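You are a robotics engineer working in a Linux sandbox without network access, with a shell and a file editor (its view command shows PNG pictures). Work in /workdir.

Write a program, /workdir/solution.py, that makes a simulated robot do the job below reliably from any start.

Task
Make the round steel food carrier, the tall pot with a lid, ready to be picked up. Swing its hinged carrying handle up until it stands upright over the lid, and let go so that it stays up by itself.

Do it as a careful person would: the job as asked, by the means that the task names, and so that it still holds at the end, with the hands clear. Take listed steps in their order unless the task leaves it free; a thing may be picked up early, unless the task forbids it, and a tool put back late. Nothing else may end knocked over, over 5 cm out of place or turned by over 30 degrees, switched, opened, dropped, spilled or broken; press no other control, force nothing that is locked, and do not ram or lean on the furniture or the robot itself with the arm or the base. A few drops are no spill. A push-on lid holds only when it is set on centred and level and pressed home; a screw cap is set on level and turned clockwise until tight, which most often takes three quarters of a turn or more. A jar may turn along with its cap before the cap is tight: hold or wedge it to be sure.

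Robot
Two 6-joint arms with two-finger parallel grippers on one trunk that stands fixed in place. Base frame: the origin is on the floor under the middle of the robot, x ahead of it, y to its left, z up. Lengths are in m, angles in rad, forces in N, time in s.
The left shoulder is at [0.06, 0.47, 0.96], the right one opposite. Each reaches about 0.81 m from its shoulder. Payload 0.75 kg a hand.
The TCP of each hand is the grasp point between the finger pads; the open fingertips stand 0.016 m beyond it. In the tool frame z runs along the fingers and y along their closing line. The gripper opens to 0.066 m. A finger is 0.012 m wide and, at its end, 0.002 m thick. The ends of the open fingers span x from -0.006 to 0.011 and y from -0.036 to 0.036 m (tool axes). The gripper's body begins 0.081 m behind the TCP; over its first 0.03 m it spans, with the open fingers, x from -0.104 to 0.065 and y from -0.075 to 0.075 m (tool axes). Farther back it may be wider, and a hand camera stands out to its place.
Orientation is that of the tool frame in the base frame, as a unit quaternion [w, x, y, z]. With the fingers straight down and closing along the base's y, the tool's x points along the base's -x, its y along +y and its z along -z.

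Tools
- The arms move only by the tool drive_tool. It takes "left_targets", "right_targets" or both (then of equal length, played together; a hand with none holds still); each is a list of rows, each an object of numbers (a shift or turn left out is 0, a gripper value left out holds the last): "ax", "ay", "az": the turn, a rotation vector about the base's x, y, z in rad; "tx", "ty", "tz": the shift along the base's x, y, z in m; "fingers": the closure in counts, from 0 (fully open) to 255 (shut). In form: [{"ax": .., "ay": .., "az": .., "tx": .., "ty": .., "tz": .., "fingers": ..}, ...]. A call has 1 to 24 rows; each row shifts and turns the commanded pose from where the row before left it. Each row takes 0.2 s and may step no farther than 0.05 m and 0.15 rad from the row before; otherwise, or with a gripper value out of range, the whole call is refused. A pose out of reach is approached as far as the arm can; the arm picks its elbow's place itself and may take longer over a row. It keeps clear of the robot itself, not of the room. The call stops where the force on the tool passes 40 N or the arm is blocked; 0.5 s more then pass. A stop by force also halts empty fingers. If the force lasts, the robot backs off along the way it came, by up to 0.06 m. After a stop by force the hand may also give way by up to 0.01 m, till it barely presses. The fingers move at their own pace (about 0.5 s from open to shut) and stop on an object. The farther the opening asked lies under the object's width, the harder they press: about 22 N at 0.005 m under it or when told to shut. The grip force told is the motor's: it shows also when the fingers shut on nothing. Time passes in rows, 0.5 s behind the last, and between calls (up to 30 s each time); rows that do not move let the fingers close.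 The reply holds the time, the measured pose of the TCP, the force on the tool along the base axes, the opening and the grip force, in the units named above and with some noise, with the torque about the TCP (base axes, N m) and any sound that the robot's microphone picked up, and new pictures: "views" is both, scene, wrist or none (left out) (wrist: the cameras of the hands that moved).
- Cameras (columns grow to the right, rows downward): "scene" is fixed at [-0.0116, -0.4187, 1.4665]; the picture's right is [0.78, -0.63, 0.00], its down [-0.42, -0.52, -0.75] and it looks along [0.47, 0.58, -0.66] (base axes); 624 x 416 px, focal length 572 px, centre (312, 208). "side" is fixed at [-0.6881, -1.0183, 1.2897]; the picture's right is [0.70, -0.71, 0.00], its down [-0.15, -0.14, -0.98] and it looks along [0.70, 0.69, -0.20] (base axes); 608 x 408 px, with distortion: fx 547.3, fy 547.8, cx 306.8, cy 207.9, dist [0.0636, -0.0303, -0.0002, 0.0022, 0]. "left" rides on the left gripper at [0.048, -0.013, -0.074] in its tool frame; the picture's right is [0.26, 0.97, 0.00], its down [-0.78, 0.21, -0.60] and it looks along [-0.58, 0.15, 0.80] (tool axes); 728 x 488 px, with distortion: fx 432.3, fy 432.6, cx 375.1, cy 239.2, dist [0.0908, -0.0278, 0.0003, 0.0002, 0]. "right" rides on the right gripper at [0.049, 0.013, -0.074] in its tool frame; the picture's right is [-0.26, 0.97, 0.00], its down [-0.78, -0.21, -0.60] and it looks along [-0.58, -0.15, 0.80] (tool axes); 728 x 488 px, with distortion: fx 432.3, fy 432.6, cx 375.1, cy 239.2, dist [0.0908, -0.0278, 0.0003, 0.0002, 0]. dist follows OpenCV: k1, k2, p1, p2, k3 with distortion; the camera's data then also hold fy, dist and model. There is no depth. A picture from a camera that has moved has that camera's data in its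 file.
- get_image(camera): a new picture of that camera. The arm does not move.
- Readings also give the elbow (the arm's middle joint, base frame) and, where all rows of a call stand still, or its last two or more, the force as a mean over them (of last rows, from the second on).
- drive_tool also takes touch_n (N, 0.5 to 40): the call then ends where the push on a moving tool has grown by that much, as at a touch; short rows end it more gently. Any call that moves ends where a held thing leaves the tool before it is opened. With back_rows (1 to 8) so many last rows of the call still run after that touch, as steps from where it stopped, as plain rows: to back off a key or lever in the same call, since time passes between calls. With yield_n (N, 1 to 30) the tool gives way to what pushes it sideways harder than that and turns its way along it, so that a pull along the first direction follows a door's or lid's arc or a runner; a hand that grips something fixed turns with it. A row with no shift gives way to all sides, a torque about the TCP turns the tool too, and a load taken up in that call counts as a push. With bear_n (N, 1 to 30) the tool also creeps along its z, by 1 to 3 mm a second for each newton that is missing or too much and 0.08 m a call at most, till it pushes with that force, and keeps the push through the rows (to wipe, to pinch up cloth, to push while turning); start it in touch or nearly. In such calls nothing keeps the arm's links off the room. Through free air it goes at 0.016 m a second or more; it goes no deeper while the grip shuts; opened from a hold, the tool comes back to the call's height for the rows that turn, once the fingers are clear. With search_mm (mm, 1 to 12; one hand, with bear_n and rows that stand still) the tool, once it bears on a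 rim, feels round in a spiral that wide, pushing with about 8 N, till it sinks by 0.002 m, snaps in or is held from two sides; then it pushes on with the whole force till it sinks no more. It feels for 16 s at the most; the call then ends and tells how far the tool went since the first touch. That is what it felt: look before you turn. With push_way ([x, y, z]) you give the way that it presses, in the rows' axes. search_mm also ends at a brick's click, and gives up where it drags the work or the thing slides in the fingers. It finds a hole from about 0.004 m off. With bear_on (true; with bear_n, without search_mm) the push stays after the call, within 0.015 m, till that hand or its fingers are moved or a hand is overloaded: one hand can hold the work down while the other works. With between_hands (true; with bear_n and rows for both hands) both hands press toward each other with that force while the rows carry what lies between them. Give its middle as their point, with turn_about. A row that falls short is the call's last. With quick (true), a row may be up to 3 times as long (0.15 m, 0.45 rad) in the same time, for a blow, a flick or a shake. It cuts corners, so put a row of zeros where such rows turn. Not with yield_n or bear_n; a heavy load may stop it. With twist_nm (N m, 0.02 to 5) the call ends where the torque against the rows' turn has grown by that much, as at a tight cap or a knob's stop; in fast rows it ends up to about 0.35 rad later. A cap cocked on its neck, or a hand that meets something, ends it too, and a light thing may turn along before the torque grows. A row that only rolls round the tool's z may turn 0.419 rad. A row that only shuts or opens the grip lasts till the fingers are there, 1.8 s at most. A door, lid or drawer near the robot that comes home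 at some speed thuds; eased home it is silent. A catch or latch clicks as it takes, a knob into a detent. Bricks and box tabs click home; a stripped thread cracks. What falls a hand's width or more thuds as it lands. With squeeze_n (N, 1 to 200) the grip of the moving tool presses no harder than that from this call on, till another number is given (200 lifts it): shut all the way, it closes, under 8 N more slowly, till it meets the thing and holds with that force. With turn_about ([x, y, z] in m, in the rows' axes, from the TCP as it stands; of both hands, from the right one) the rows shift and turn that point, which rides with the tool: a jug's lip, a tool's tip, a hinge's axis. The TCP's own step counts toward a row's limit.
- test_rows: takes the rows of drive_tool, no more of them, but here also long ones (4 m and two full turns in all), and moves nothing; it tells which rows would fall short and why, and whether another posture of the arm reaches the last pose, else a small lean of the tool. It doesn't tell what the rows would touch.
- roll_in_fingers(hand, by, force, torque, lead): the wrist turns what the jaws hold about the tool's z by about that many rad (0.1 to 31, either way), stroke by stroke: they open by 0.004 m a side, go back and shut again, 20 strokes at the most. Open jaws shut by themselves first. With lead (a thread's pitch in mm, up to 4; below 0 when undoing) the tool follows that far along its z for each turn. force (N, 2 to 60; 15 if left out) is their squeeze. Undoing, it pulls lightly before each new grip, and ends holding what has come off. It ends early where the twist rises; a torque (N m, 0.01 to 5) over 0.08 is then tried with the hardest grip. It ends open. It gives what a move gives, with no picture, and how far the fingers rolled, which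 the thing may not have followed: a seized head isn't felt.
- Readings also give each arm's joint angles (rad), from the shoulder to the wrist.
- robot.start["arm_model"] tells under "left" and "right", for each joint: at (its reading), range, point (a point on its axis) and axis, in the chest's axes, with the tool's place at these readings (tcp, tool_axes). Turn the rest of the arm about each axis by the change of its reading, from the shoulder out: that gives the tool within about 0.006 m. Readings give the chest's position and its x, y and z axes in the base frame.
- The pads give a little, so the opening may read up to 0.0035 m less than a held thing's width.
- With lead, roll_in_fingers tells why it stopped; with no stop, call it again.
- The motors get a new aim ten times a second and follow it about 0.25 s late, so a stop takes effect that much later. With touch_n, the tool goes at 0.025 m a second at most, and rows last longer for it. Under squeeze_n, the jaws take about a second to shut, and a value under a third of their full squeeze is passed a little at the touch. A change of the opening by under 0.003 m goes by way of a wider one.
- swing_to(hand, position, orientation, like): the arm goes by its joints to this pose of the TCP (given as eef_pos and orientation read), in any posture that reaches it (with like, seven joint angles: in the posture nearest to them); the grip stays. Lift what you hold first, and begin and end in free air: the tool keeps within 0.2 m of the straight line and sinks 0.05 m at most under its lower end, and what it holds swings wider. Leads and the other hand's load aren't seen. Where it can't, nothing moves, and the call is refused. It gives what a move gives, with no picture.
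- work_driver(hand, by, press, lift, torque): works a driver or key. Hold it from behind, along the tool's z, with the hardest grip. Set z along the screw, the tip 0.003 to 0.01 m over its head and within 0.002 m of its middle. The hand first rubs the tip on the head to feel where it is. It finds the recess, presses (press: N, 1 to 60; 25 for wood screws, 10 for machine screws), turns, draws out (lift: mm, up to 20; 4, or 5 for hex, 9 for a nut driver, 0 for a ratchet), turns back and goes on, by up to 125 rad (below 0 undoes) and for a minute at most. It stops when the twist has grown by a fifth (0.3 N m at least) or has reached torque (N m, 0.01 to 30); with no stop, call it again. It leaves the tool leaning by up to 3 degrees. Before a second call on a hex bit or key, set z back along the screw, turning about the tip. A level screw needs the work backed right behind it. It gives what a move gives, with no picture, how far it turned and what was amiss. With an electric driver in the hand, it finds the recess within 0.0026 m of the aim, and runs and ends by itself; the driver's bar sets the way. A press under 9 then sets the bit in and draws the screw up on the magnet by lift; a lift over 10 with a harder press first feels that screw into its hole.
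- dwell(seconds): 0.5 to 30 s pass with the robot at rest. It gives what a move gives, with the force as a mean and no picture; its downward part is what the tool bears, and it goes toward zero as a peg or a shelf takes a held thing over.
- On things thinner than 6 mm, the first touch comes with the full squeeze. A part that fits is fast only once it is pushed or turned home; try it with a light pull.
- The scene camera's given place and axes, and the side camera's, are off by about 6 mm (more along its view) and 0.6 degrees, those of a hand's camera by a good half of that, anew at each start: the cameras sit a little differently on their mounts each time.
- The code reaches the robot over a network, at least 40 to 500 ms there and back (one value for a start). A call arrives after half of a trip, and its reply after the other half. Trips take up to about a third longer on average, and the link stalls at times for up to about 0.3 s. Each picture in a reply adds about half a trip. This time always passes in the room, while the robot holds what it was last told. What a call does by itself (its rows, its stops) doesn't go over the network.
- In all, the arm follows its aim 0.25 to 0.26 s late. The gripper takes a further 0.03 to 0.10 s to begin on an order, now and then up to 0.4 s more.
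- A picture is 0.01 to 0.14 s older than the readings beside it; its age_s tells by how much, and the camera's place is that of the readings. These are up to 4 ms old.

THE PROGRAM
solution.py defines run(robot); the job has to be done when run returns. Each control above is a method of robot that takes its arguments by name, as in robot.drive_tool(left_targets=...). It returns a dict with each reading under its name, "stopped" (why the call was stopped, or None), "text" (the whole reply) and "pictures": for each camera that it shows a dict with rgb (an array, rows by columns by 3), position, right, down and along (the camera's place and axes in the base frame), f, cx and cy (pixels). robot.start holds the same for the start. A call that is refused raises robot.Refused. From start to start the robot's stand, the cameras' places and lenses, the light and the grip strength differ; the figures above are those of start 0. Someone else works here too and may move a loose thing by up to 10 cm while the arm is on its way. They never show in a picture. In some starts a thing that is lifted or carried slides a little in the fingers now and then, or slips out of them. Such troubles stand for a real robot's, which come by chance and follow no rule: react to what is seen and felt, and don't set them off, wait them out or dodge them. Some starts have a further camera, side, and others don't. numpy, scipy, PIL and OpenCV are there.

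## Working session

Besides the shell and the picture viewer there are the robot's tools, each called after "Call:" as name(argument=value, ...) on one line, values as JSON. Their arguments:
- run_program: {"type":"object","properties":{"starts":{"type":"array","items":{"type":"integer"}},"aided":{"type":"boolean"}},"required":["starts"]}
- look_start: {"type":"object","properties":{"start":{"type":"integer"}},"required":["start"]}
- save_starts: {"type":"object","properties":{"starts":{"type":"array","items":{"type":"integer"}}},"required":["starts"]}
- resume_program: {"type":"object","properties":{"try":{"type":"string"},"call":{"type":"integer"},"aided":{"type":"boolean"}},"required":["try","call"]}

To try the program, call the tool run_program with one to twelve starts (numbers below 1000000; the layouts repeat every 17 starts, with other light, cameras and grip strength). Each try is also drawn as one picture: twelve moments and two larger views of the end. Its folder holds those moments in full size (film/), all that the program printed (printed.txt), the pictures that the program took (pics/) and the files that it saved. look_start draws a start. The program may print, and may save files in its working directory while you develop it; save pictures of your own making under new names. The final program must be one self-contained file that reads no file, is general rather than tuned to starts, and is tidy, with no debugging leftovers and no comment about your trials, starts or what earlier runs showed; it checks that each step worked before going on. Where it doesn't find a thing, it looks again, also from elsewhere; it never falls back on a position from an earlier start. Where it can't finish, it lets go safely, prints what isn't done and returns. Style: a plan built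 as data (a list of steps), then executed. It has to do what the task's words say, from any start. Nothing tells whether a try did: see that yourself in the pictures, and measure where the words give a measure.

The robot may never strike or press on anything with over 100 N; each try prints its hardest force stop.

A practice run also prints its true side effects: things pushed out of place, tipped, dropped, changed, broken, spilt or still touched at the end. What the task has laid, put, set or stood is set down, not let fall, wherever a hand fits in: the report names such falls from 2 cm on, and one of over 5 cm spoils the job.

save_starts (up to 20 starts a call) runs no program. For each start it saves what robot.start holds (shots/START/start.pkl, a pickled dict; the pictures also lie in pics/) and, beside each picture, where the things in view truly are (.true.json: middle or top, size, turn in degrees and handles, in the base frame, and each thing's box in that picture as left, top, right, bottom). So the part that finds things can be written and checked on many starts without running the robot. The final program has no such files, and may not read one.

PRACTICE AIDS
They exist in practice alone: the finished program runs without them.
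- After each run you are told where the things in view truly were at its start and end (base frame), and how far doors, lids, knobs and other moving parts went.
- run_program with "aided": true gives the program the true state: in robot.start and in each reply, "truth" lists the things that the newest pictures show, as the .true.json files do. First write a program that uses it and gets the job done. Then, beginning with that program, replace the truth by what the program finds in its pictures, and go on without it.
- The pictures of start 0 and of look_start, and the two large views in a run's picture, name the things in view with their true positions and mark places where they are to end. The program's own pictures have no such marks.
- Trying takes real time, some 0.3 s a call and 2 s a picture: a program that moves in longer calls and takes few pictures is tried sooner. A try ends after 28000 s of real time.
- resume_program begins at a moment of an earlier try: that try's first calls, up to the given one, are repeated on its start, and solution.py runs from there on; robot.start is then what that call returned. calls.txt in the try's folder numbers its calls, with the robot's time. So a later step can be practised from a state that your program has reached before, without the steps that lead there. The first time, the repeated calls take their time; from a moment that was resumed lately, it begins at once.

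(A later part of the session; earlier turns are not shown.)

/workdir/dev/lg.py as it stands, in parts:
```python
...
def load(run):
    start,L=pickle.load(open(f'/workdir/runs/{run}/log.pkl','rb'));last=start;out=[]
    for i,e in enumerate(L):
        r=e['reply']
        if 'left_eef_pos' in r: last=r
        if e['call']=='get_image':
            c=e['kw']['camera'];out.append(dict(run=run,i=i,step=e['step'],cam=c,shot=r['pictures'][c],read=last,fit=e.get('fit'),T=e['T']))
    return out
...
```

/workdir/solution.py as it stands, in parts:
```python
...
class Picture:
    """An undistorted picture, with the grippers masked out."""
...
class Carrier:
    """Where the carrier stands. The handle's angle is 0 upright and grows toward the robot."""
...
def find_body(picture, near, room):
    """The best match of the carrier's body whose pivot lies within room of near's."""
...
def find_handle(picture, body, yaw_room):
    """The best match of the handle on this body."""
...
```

Call:
run_program(starts=[203,4519,9876,15002,73111,128843,264901,390017,481516,623420,735998,954321])

```text
start 203: the program ran to its end; ended at 106 s after 55 calls; force stops 0; side effects: none; picture: runs/010_start203/film.png
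truly, at the start (base frame, m): food carrier handle middle [0.471, 0.0, 0.843], turned to 114.0 degrees (shut 114.0, open 0.0); food carrier lid middle [0.53, 0.0, 0.907], turned -90.0 degrees; steel food carrier middle [0.53, 0.0, 0.818], turned -90.0 degrees
truly, at the end (base frame, m): food carrier handle middle [0.525, 0.003, 0.934], turned to 0.7 degrees (shut 114.0, open 0.0); food carrier lid middle [0.526, 0.003, 0.907], turned -92.0 degrees; steel food carrier middle [0.526, 0.003, 0.818], turned -92.0 degrees; steel sleeve middle [0.691, 0.281, 0.768], turned 128.0 degrees; steel sleeve middle [0.702, 0.293, 0.771], turned 48.0 degrees; cone bolt middle [0.718, 0.183, 0.756], turned 47.0 degrees; steel sleeve middle [0.714, 0.258, 0.757], turned -96.0 degrees; buried steel sleeve middle [0.704, 0.29, 0.757], turned 64.0 degrees; washer middle [0.672, 0.027, 0.751], turned -62.0 degrees; steel sleeve middle [0.722, 0.294, 0.771], turned 42.0 degrees; hex nut middle [0.69, 0.038, 0.754], turned -53.0 degrees; buried steel sleeve middle [0.71, 0.302, 0.757], turned 64.0 degrees; washer middle [0.703, 0.061, 0.751], turned -42.0 degrees; cone bolt middle [0.722, 0.271, 0.761], turned -95.0 degrees; steel sleeve middle [0.736, 0.225, 0.757], turned 127.0 degrees; steel sleeve middle [0.724, 0.31, 0.772], turned -126.0 degrees
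truly, parts that move: food carrier handle turns from 114 (shut) to 0 (open) degrees: 114 at the start, 0.7 to 114 on the way, 0.7 at the end
The handle stands by itself, 0.5 degrees from upright.

start 4519: the program ran to its end; ended at 104 s after 53 calls; force stops 0; side effects: none; picture: runs/010_start4519/film.png
truly, at the start (base frame, m): food carrier handle middle [0.471, 0.0, 0.843], turned to 114.0 degrees (shut 114.0, open 0.0); food carrier lid middle [0.53, 0.0, 0.907], turned -90.0 degrees; steel food carrier middle [0.53, 0.0, 0.818], turned -90.0 degrees
truly, at the end (base frame, m): food carrier handle middle [0.531, 0.0, 0.934], turned to 0.7 degrees (shut 114.0, open 0.0); food carrier lid middle [0.531, 0.0, 0.907], turned -93.0 degrees; steel food carrier middle [0.531, 0.0, 0.818], turned -93.0 degrees; washer middle [0.672, 0.027, 0.751], turned -62.0 degrees; hex nut middle [0.69, 0.038, 0.754], turned -53.0 degrees; washer middle [0.703, 0.061, 0.751], turned -42.0 degrees; steel sleeve middle [0.699, 0.359, 0.764], turned 114.0 degrees; hex nut middle [0.716, 0.033, 0.762], turned -59.0 degrees; cone bolt middle [0.754, 0.144, 0.763], turned 24.0 degrees; washer middle [0.676, -0.018, 0.753], turned -34.0 degrees; washer middle [0.677, -0.02, 0.755], turned -67.0 degrees; hex nut middle [0.713, 0.028, 0.754], turned -67.0 degrees; hex nut middle [0.693, -0.002, 0.754], turned -66.0 degrees; steel sleeve middle [0.682, 0.4, 0.763], turned -65.0 degrees; buried steel sleeve middle [0.7, 0.379, 0.757], turned -53.0 degrees; steel sleeve middle [0.712, 0.383, 0.774], turned -119.0 degrees
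truly, parts that move: food carrier handle turns from 114 (shut) to 0 (open) degrees: 114 at the start, 0.7 to 114 on the way, 0.7 at the end
The handle stands by itself, 0.3 degrees from upright.

start 9876: the program ran to its end; ended at 100 s after 54 calls; force stops 0; side effects: none; picture: runs/010_start9876/film.png
truly, at the start (base frame, m): food carrier handle middle [0.471, 0.0, 0.843], turned to 114.0 degrees (shut 114.0, open 0.0); food carrier lid middle [0.53, 0.0, 0.907], turned -90.0 degrees; steel food carrier middle [0.53, 0.0, 0.818], turned -90.0 degrees; washer middle [0.678, -0.1, 0.755], turned -54.0 degrees; washer middle [0.676, -0.098, 0.753], turned -67.0 degrees; washer middle [0.677, -0.097, 0.751], turned -84.0 degrees
truly, at the end (base frame, m): food carrier handle middle [0.531, 0.003, 0.934], turned to 0.5 degrees (shut 114.0, open 0.0); food carrier lid middle [0.532, 0.003, 0.907], turned -91.0 degrees; steel food carrier middle [0.532, 0.003, 0.818], turned -91.0 degrees; steel sleeve middle [0.691, 0.281, 0.768], turned 128.0 degrees; steel sleeve middle [0.702, 0.293, 0.771], turned 48.0 degrees; cone bolt middle [0.718, 0.183, 0.756], turned 47.0 degrees; steel sleeve middle [0.714, 0.258, 0.757], turned -96.0 degrees; buried steel sleeve middle [0.704, 0.29, 0.757], turned 64.0 degrees; washer middle [0.672, 0.027, 0.751], turned -62.0 degrees; steel sleeve middle [0.722, 0.294, 0.771], turned 42.0 degrees; buried steel sleeve middle [0.71, 0.302, 0.757], turned 64.0 degrees; cone bolt middle [0.722, 0.271, 0.761], turned -95.0 degrees; hex nut middle [0.69, 0.038, 0.754], turned -53.0 degrees; washer middle [0.703, 0.061, 0.751], turned -42.0 degrees; steel sleeve middle [0.736, 0.225, 0.757], turned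 127.0 degrees; steel sleeve middle [0.724, 0.31, 0.772], turned -126.0 degrees
truly, parts that move: food carrier handle turns from 114 (shut) to 0 (open) degrees: 114 at the start, 0.5 to 114 on the way, 0.5 at the end
The handle stands by itself, 0.3 degrees from upright.

start 15002: the program ran to its end; ended at 122 s after 55 calls; force stops 0; side effects: none; picture: runs/010_start15002/film.png
truly, at the start (base frame, m): food carrier handle middle [0.471, 0.0, 0.843], turned to 114.0 degrees (shut 114.0, open 0.0); food carrier lid middle [0.53, 0.0, 0.907], turned -90.0 degrees; steel food carrier middle [0.53, 0.0, 0.818], turned -90.0 degrees
truly, at the end (base frame, m): food carrier handle middle [0.527, 0.002, 0.934], turned to 0.5 degrees (shut 114.0, open 0.0); food carrier lid middle [0.528, 0.002, 0.907], turned -89.0 degrees; steel food carrier middle [0.528, 0.002, 0.818], turned -89.0 degrees; steel sleeve middle [0.691, 0.281, 0.768], turned 128.0 degrees; steel sleeve middle [0.702, 0.293, 0.771], turned 48.0 degrees; steel sleeve middle [0.722, 0.294, 0.771], turned 42.0 degrees; washer middle [0.672, 0.027, 0.751], turned -62.0 degrees; cone bolt middle [0.722, 0.271, 0.761], turned -95.0 degrees; hex nut middle [0.69, 0.038, 0.754], turned -53.0 degrees; washer middle [0.703, 0.061, 0.751], turned -42.0 degrees; steel sleeve middle [0.724, 0.31, 0.772], turned -126.0 degrees; buried steel sleeve middle [0.722, 0.327, 0.763], turned 101.0 degrees; buried steel sleeve middle [0.713, 0.34, 0.757], turned 86.0 degrees; cone bolt middle [0.743, 0.308, 0.771], turned 74.0 degrees; cone bolt middle [0.754, 0.144, 0.763], turned 24.0 degrees; hex nut middle [0.716, 0.033, 0.762], turned -59.0 degrees
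truly, parts that move: food carrier handle turns from 114 (shut) to 0 (open) degrees: 114 at the start, 0.5 to 114 on the way, 0.5 at the end
The handle stands by itself, 0.3 degrees from upright.

start 73111: the program ran to its end; ended at 105 s after 59 calls; force stops 0; side effects: none; picture: runs/010_start73111/film.png
truly, at the start (base frame, m): food carrier handle middle [0.471, 0.0, 0.843], turned to 114.0 degrees (shut 114.0, open 0.0); food carrier lid middle [0.53, 0.0, 0.907], turned -90.0 degrees; steel food carrier middle [0.53, 0.0, 0.818], turned -90.0 degrees; washer middle [0.678, -0.1, 0.755], turned -54.0 degrees; washer middle [0.676, -0.098, 0.753], turned -67.0 degrees
truly, at the end (base frame, m): food carrier handle middle [0.533, -0.001, 0.934], turned to -1.4 degrees (shut 114.0, open 0.0); food carrier lid middle [0.531, -0.001, 0.907], turned -89.0 degrees; steel food carrier middle [0.531, -0.001, 0.818], turned -89.0 degrees; washer middle [0.678, -0.1, 0.755], turned -54.0 degrees; washer middle [0.676, -0.098, 0.753], turned -67.0 degrees; washer middle [0.677, -0.097, 0.751], turned -84.0 degrees; hex nut middle [0.686, -0.077, 0.756], turned -35.0 degrees; washer middle [0.676, -0.058, 0.751], turned -47.0 degrees; washer middle [0.68, -0.054, 0.755], turned -87.0 degrees; washer middle [0.678, -0.052, 0.753], turned -49.0 degrees; washer middle [0.696, -0.113, 0.751], turned -45.0 degrees; washer middle [0.687, -0.077, 0.751], turned -37.0 degrees; washer middle [0.707, -0.132, 0.753], turned -87.0 degrees; washer middle [0.708, -0.155, 0.751], turned -44.0 degrees; washer middle [0.712, -0.154, 0.753], turned -46.0 degrees; washer middle [0.677, -0.02, 0.755], turned -67.0 degrees
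truly, parts that move: food carrier handle turns from 114 (shut) to 0 (open) degrees: 114 at the start, -1.4 to 114 on the way, -1.4 at the end
The handle stands by itself, 1.7 degrees from upright.

start 128843: the program ran to its end; ended at 99 s after 55 calls; force stops 0; side effects: none; picture: runs/010_start128843/film.png
truly, at the start (base frame, m): food carrier handle middle [0.421, -0.05, 0.843], turned to 114.0 degrees (shut 114.0, open 0.0); food carrier lid middle [0.48, -0.05, 0.907], turned -90.0 degrees; steel food carrier middle [0.48, -0.05, 0.818], turned -90.0 degrees; washer middle [0.628, -0.15, 0.755], turned -54.0 degrees; washer middle [0.626, -0.148, 0.753], turned -67.0 degrees; washer middle [0.627, -0.147, 0.751], turned -84.0 degrees; hex nut middle [0.636, -0.127, 0.756], turned -35.0 degrees; washer middle [0.626, -0.108, 0.751], turned -47.0 degrees; washer middle [0.63, -0.104, 0.755], turned -87.0 degrees; washer middle [0.628, -0.102, 0.753], turned -49.0 degrees; washer middle [0.637, -0.127, 0.751], turned -37.0 degrees; washer middle [0.646, -0.163, 0.751], turned -45.0 degrees; washer middle [0.657, -0.182, 0.753], turned -87.0 degrees; washer middle [0.627, -0.07, 0.755], turned -67.0 degrees; washer middle [0.658, -0.205, 0.751], turned -44.0 degrees; washer middle [0.626, -0.068, 0.753], turned -34.0 degrees
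truly, at the end (base frame, m): food carrier handle middle [0.485, -0.048, 0.934], turned to -0.3 degrees (shut 114.0, open 0.0); food carrier lid middle [0.484, -0.048, 0.907], turned -88.0 degrees; steel food carrier middle [0.484, -0.048, 0.818], turned -88.0 degrees; cone bolt middle [0.668, 0.133, 0.756], turned 47.0 degrees; washer middle [0.622, -0.023, 0.751], turned -62.0 degrees; hex nut middle [0.64, -0.012, 0.754], turned -53.0 degrees; washer middle [0.653, 0.011, 0.751], turned -42.0 degrees; washer middle [0.627, -0.07, 0.755], turned -67.0 degrees; washer middle [0.63, -0.104, 0.755], turned -87.0 degrees; steel sleeve middle [0.705, 0.172, 0.757], turned 127.0 degrees; washer middle [0.628, -0.102, 0.753], turned -49.0 degrees; washer middle [0.626, -0.068, 0.753], turned -34.0 degrees; hex nut middle [0.666, -0.017, 0.762], turned -59.0 degrees; cone bolt middle [0.704, 0.094, 0.763], turned 24.0 degrees; washer middle [0.626, -0.108, 0.751], turned -47.0 degrees; washer middle [0.628, -0.15, 0.755], turned -54.0 degrees
truly, parts that move: food carrier handle turns from 114 (shut) to 0 (open) degrees: 114 at the start, -0.3 to 114 on the way, -0.3 at the end
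The handle stands by itself, 0.5 degrees from upright.

start 264901: the program ran to its end; ended at 108 s after 55 calls; force stops 0; side effects: none; picture: runs/010_start264901/film.png
truly, at the start (base frame, m): food carrier handle middle [0.471, 0.05, 0.843], turned to 114.0 degrees (shut 114.0, open 0.0); food carrier lid middle [0.53, 0.05, 0.907], turned -90.0 degrees; steel food carrier middle [0.53, 0.05, 0.818], turned -90.0 degrees; washer middle [0.678, -0.05, 0.755], turned -54.0 degrees; washer middle [0.676, -0.048, 0.753], turned -67.0 degrees; washer middle [0.677, -0.047, 0.751], turned -84.0 degrees
truly, at the end (base frame, m): food carrier handle middle [0.531, 0.047, 0.934], turned to 0.5 degrees (shut 114.0, open 0.0); food carrier lid middle [0.531, 0.047, 0.907], turned -91.0 degrees; steel food carrier middle [0.531, 0.047, 0.818], turned -91.0 degrees; washer middle [0.678, -0.05, 0.755], turned -54.0 degrees; washer middle [0.676, -0.048, 0.753], turned -67.0 degrees; washer middle [0.677, -0.047, 0.751], turned -84.0 degrees; hex nut middle [0.686, -0.027, 0.756], turned -35.0 degrees; washer middle [0.696, -0.063, 0.751], turned -45.0 degrees; washer middle [0.676, -0.008, 0.751], turned -47.0 degrees; washer middle [0.708, -0.105, 0.751], turned -44.0 degrees; washer middle [0.707, -0.082, 0.753], turned -87.0 degrees; washer middle [0.687, -0.027, 0.751], turned -37.0 degrees; washer middle [0.68, -0.004, 0.755], turned -87.0 degrees; washer middle [0.712, -0.104, 0.753], turned -46.0 degrees; washer middle [0.678, -0.002, 0.753], turned -49.0 degrees; washer middle [0.712, -0.079, 0.751], turned -63.0 degrees
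truly, parts that move: food carrier handle turns from 114 (shut) to 0 (open) degrees: 114 at the start, 0.5 to 114 on the way, 0.5 at the end
The handle stands by itself, 0.2 degrees from upright.

start 390017: the program ran to its end; ended at 103 s after 55 calls; force stops 0; side effects: none; picture: runs/010_start390017/film.png
truly, at the start (base frame, m): food carrier handle middle [0.421, -0.05, 0.843], turned to 114.0 degrees (shut 114.0, open 0.0); food carrier lid middle [0.48, -0.05, 0.907], turned -90.0 degrees; steel food carrier middle [0.48, -0.05, 0.818], turned -90.0 degrees; washer middle [0.658, -0.205, 0.751], turned -44.0 degrees; washer middle [0.668, -0.226, 0.755], turned -68.0 degrees; washer middle [0.662, -0.204, 0.753], turned -46.0 degrees; washer middle [0.657, -0.182, 0.753], turned -87.0 degrees; washer middle [0.646, -0.163, 0.751], turned -45.0 degrees; washer middle [0.671, -0.247, 0.751], turned -41.0 degrees; washer middle [0.671, -0.228, 0.753], turned -54.0 degrees; washer middle [0.674, -0.269, 0.751], turned -58.0 degrees; washer middle [0.673, -0.225, 0.751], turned -84.0 degrees; washer middle [0.662, -0.179, 0.751], turned -63.0 degrees; washer middle [0.681, -0.251, 0.753], turned -61.0 degrees; washer middle [0.664, -0.155, 0.755], turned -59.0 degrees; washer middle [0.662, -0.157, 0.753], turned -38.0 degrees
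truly, at the end (base frame, m): food carrier handle middle [0.477, -0.048, 0.934], turned to 0.7 degrees (shut 114.0, open 0.0); food carrier lid middle [0.478, -0.048, 0.907], turned -90.0 degrees; steel food carrier middle [0.478, -0.048, 0.818], turned -90.0 degrees; washer middle [0.622, -0.023, 0.751], turned -62.0 degrees; hex nut middle [0.64, -0.012, 0.754], turned -53.0 degrees; washer middle [0.653, 0.011, 0.751], turned -42.0 degrees; cone bolt middle [0.704, 0.094, 0.763], turned 24.0 degrees; hex nut middle [0.666, -0.017, 0.762], turned -59.0 degrees; hex nut middle [0.663, -0.022, 0.754], turned -67.0 degrees; washer middle [0.626, -0.068, 0.753], turned -34.0 degrees; washer middle [0.627, -0.07, 0.755], turned -67.0 degrees; hex nut middle [0.643, -0.052, 0.754], turned -66.0 degrees; steel sleeve middle [0.632, 0.35, 0.763], turned -65.0 degrees; hex nut middle [0.679, -0.009, 0.754], turned -75.0 degrees; hex nut middle [0.646, -0.07, 0.762], turned -65.0 degrees; washer middle [0.701, 0.014, 0.759], turned -71.0 degrees
truly, parts that move: food carrier handle turns from 114 (shut) to 0 (open) degrees: 114 at the start, 0.7 to 114 on the way, 0.7 at the end
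The handle stands by itself, 0.6 degrees from upright.

start 481516: the program ran to its end; ended at 96 s after 55 calls; force stops 0; side effects: none; picture: runs/010_start481516/film.png
truly, at the start (base frame, m): food carrier handle middle [0.471, 0.0, 0.843], turned to 114.0 degrees (shut 114.0, open 0.0); food carrier lid middle [0.53, 0.0, 0.907], turned -90.0 degrees; steel food carrier middle [0.53, 0.0, 0.818], turned -90.0 degrees; washer middle [0.672, 0.027, 0.751], turned -62.0 degrees
truly, at the end (base frame, m): food carrier handle middle [0.527, 0.002, 0.934], turned to 1.0 degrees (shut 114.0, open 0.0); food carrier lid middle [0.529, 0.002, 0.907], turned -91.0 degrees; steel food carrier middle [0.529, 0.002, 0.818], turned -91.0 degrees; steel sleeve middle [0.691, 0.281, 0.768], turned 128.0 degrees; steel sleeve middle [0.702, 0.293, 0.771], turned 48.0 degrees; cone bolt middle [0.718, 0.183, 0.756], turned 47.0 degrees; steel sleeve middle [0.714, 0.258, 0.757], turned -96.0 degrees; buried steel sleeve middle [0.704, 0.29, 0.757], turned 64.0 degrees; washer middle [0.672, 0.027, 0.751], turned -62.0 degrees; steel sleeve middle [0.722, 0.294, 0.771], turned 42.0 degrees; hex nut middle [0.69, 0.038, 0.754], turned -53.0 degrees; buried steel sleeve middle [0.71, 0.302, 0.757], turned 64.0 degrees; cone bolt middle [0.722, 0.271, 0.761], turned -95.0 degrees; washer middle [0.703, 0.061, 0.751], turned -42.0 degrees; steel sleeve middle [0.736, 0.225, 0.757], turned 127.0 degrees; steel sleeve middle [0.724, 0.31, 0.772], turned -126.0 degrees
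truly, parts that move: food carrier handle turns from 114 (shut) to 0 (open) degrees: 114 at the start, 1 to 114 on the way, 1 at the end
The handle stands by itself, 0.9 degrees from upright.

start 623420: the program ran to its end; ended at 99 s after 55 calls; force stops 0; side effects: none; picture: runs/010_start623420/film.png
truly, at the start (base frame, m): food carrier handle middle [0.471, 0.0, 0.843], turned to 114.0 degrees (shut 114.0, open 0.0); food carrier lid middle [0.53, 0.0, 0.907], turned -90.0 degrees; steel food carrier middle [0.53, 0.0, 0.818], turned -90.0 degrees
truly, at the end (base frame, m): food carrier handle middle [0.529, -0.001, 0.934], turned to 0.3 degrees (shut 114.0, open 0.0); food carrier lid middle [0.529, -0.001, 0.907], turned -89.0 degrees; steel food carrier middle [0.529, -0.001, 0.818], turned -89.0 degrees; washer middle [0.678, -0.1, 0.755], turned -54.0 degrees; washer middle [0.676, -0.098, 0.753], turned -67.0 degrees; washer middle [0.677, -0.097, 0.751], turned -84.0 degrees; hex nut middle [0.686, -0.078, 0.756], turned -35.0 degrees; washer middle [0.696, -0.113, 0.751], turned -45.0 degrees; washer middle [0.708, -0.155, 0.751], turned -44.0 degrees; washer middle [0.707, -0.132, 0.753], turned -87.0 degrees; washer middle [0.676, -0.058, 0.751], turned -47.0 degrees; washer middle [0.712, -0.155, 0.753], turned -46.0 degrees; washer middle [0.687, -0.077, 0.751], turned -37.0 degrees; washer middle [0.679, -0.054, 0.755], turned -87.0 degrees; washer middle [0.718, -0.176, 0.755], turned -68.0 degrees; washer middle [0.678, -0.052, 0.753], turned -49.0 degrees
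truly, parts that move: food carrier handle turns from 114 (shut) to 0 (open) degrees: 114 at the start, 0.3 to 114 on the way, 0.3 at the end
The handle stands by itself, 0.2 degrees from upright.

start 735998: the program ran to its end; ended at 92 s after 55 calls; force stops 0; side effects: none; picture: runs/010_start735998/film.png
truly, at the start (base frame, m): food carrier handle middle [0.421, -0.05, 0.843], turned to 114.0 degrees (shut 114.0, open 0.0); food carrier lid middle [0.48, -0.05, 0.907], turned -90.0 degrees; steel food carrier middle [0.48, -0.05, 0.818], turned -90.0 degrees; washer middle [0.628, -0.15, 0.755], turned -54.0 degrees; washer middle [0.626, -0.148, 0.753], turned -67.0 degrees; washer middle [0.627, -0.147, 0.751], turned -84.0 degrees; hex nut middle [0.636, -0.127, 0.756], turned -35.0 degrees; washer middle [0.626, -0.108, 0.751], turned -47.0 degrees; washer middle [0.63, -0.104, 0.755], turned -87.0 degrees; washer middle [0.628, -0.102, 0.753], turned -49.0 degrees; washer middle [0.637, -0.127, 0.751], turned -37.0 degrees; washer middle [0.646, -0.163, 0.751], turned -45.0 degrees; washer middle [0.657, -0.182, 0.753], turned -87.0 degrees; washer middle [0.627, -0.07, 0.755], turned -67.0 degrees; washer middle [0.658, -0.205, 0.751], turned -44.0 degrees; washer middle [0.626, -0.068, 0.753], turned -34.0 degrees
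truly, at the end (base frame, m): food carrier handle middle [0.482, -0.047, 0.934], turned to 0.2 degrees (shut 114.0, open 0.0); food carrier lid middle [0.482, -0.047, 0.907], turned -88.0 degrees; steel food carrier middle [0.482, -0.047, 0.818], turned -88.0 degrees; washer middle [0.622, -0.023, 0.751], turned -62.0 degrees; hex nut middle [0.64, -0.012, 0.754], turned -53.0 degrees; washer middle [0.653, 0.011, 0.751], turned -42.0 degrees; steel sleeve middle [0.649, 0.309, 0.764], turned 114.0 degrees; buried steel sleeve middle [0.663, 0.29, 0.757], turned 86.0 degrees; hex nut middle [0.666, -0.017, 0.762], turned -59.0 degrees; cone bolt middle [0.704, 0.094, 0.763], turned 24.0 degrees; steel sleeve middle [0.632, 0.35, 0.763], turned -65.0 degrees; washer middle [0.626, -0.068, 0.753], turned -34.0 degrees; washer middle [0.627, -0.07, 0.755], turned -67.0 degrees; hex nut middle [0.663, -0.022, 0.754], turned -67.0 degrees; hex nut middle [0.643, -0.052, 0.754], turned -66.0 degrees; buried steel sleeve middle [0.649, 0.329, 0.757], turned -53.0 degrees
truly, parts that move: food carrier handle turns from 114 (shut) to 0 (open) degrees: 114 at the start, 0.2 to 114 on the way, 0.2 at the end
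The handle stands by itself, 0.0 degrees from upright.

start 954321: the program ran to its end; ended at 101 s after 55 calls; force stops 0; side effects: none; picture: runs/010_start954321/film.png
truly, at the start (base frame, m): food carrier handle middle [0.421, -0.05, 0.843], turned to 114.0 degrees (shut 114.0, open 0.0); food carrier lid middle [0.48, -0.05, 0.907], turned -90.0 degrees; steel food carrier middle [0.48, -0.05, 0.818], turned -90.0 degrees; washer middle [0.628, -0.15, 0.755], turned -54.0 degrees; washer middle [0.626, -0.148, 0.753], turned -67.0 degrees; washer middle [0.627, -0.147, 0.751], turned -84.0 degrees; washer middle [0.626, -0.108, 0.751], turned -47.0 degrees; washer middle [0.63, -0.104, 0.755], turned -87.0 degrees; hex nut middle [0.636, -0.127, 0.756], turned -35.0 degrees; washer middle [0.627, -0.07, 0.755], turned -67.0 degrees; washer middle [0.637, -0.127, 0.751], turned -37.0 degrees; hex nut middle [0.646, -0.07, 0.762], turned -65.0 degrees; washer middle [0.622, -0.023, 0.751], turned -62.0 degrees; washer middle [0.646, -0.163, 0.751], turned -45.0 degrees; washer middle [0.65, -0.109, 0.753], turned -39.0 degrees; hex nut middle [0.643, -0.052, 0.754], turned -66.0 degrees
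truly, at the end (base frame, m): food carrier handle middle [0.479, -0.048, 0.934], turned to 0.7 degrees (shut 114.0, open 0.0); food carrier lid middle [0.48, -0.048, 0.907], turned -89.0 degrees; steel food carrier middle [0.48, -0.048, 0.818], turned -89.0 degrees; steel sleeve middle [0.641, 0.231, 0.768], turned 128.0 degrees; steel sleeve middle [0.652, 0.243, 0.771], turned 48.0 degrees; cone bolt middle [0.668, 0.133, 0.756], turned 47.0 degrees; steel sleeve middle [0.664, 0.208, 0.757], turned -96.0 degrees; washer middle [0.622, -0.023, 0.751], turned -62.0 degrees; hex nut middle [0.64, -0.012, 0.754], turned -53.0 degrees; steel sleeve middle [0.672, 0.244, 0.771], turned 42.0 degrees; washer middle [0.653, 0.011, 0.751], turned -42.0 degrees; cone bolt middle [0.672, 0.222, 0.761], turned -95.0 degrees; steel sleeve middle [0.686, 0.175, 0.757], turned 127.0 degrees; steel sleeve middle [0.674, 0.261, 0.772], turned -126.0 degrees; steel sleeve middle [0.649, 0.309, 0.764], turned 114.0 degrees; hex nut middle [0.666, -0.017, 0.762], turned -59.0 degrees
truly, parts that move: food carrier handle turns from 114 (shut) to 0 (open) degrees: 114 at the start, 0.7 to 114 on the way, 0.7 at the end
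The handle stands by itself, 0.6 degrees from upright.
```

View /workdir/runs/010_start73111/film.png

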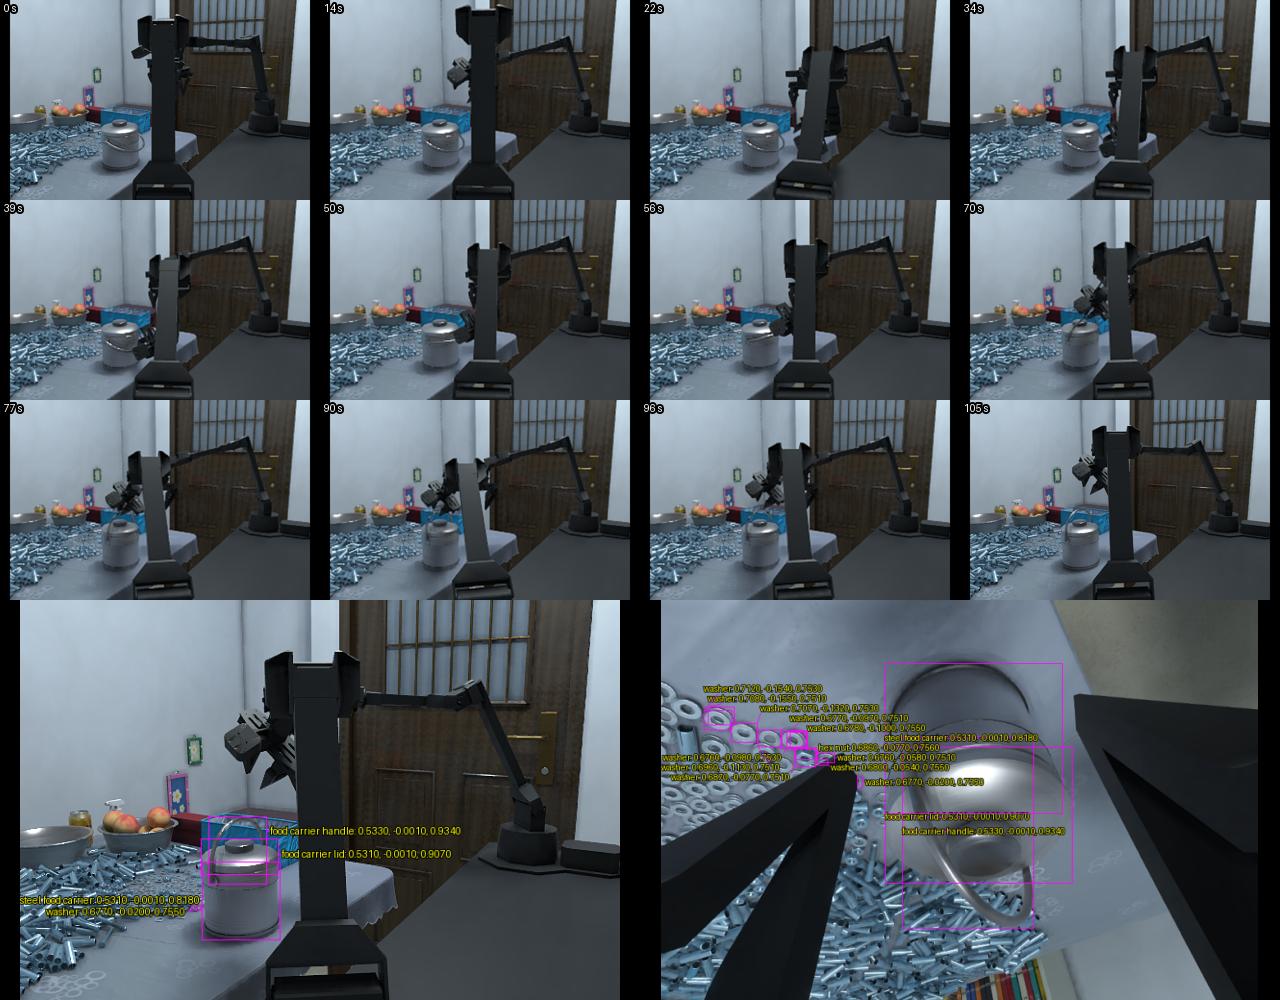

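```bash
cd /workdir/runs; cat 010_*/printed.txt | sort | uniq -c; cut -c1-150 010_start73111/calls.txt | tail -42; ls 010_start73111/pics | tail -30
```

```text
      1 The handle stands by itself, 0.0 degrees from upright.
      2 The handle stands by itself, 0.2 degrees from upright.
      3 The handle stands by itself, 0.3 degrees from upright.
      2 The handle stands by itself, 0.5 degrees from upright.
      2 The handle stands by itself, 0.6 degrees from upright.
      1 The handle stands by itself, 0.9 degrees from upright.
      1 The handle stands by itself, 1.7 degrees from upright.
18 37.6 s drive_tool
19 39.2 s drive_tool
20 41.0 s drive_tool
21 41.1 s get_image
22 44.4 s drive_tool
23 46.4 s drive_tool
24 48.2 s drive_tool
25 50.0 s drive_tool
26 51.0 s drive_tool
27 51.0 s get_image
28 54.3 s drive_tool
29 56.1 s drive_tool
30 57.9 s drive_tool
31 59.7 s drive_tool
32 59.8 s get_image
33 63.2 s drive_tool
34 65.0 s drive_tool
35 67.0 s drive_tool
36 67.1 s get_image
37 70.4 s drive_tool
38 72.2 s drive_tool
39 73.8 s drive_tool
40 73.9 s get_image
41 77.1 s drive_tool
42 78.7 s drive_tool
43 78.8 s get_image
44 81.8 s drive_tool
45 81.9 s get_image
46 85.0 s drive_tool
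47 85.0 s get_image
48 87.6 s drive_tool
49 87.7 s get_image
50 90.1 s drive_tool
51 91.9 s drive_tool
52 94.1 s drive_tool
53 96.1 s drive_tool
54 98.1 s drive_tool
55 98.2 s get_image
56 100.5 s drive_tool
57 100.7 s get_image
58 105.0 s dwell
59 105.0 s get_image
015_left.json
015_left.png
018_right.json
018_right.png
019_left.json
019_left.png
027_right.json
027_right.png
035_right.json
035_right.png
041_right.json
041_right.png
046_right.json
046_right.png
051_right.json
051_right.png
055_right.json
055_right.png
057_right.json
057_right.png
060_right.json
060_right.png
062_right.json
062_right.png
070_right.json
070_right.png
072_right.json
072_right.png
075_right.json
075_right.png
```

```bash
cd /workdir; python - <<'E'
import cv2,numpy as np,json,sys
sys.dont_write_bytecode=True
sys.path.insert(0,'.')
import solution as S
from PIL import Image
d='runs/010_start73111/pics/';ims=[]
for n in ['057','060','062','070','072','075']:
    j=json.load(open(d+n+'_right.json'));rgb=np.array(Image.open(d+n+'_right.png').convert('RGB'))
    j['rgb']=rgb
    P=S.Picture(j,np.array([[0,0,-5,0.01]]))
    b=S.find_body(P,S.Carrier(np.array([0.53,0,0.87])),(0.08,0.08,0.04));c=S.find_handle(P,b,10*S.DEG)
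    print(n,'body %.2f handle %.2f angle %.1f'%(b.body_score,c.handle_score,c.angle/S.DEG))
    im=cv2.resize(rgb[:,:,::-1],(485,325));cv2.putText(im,n,(5,20),0,0.7,(0,255,255),2);ims.append(im)
cv2.imwrite('view/m.jpg',np.vstack([np.hstack(ims[:3]),np.hstack(ims[3:])]))
E
md5sum solution.py
```

```text
057 body 0.66 handle 0.24 angle -1.3
060 body 0.65 handle 0.24 angle -1.4
062 body 0.65 handle 0.24 angle -1.5
070 body 0.64 handle 0.25 angle -1.7
072 body 0.57 handle 0.32 angle -1.7
075 body 0.57 handle 0.33 angle -1.7
9ddb0358f03222c5d8b70958cf1b7343  solution.py
```

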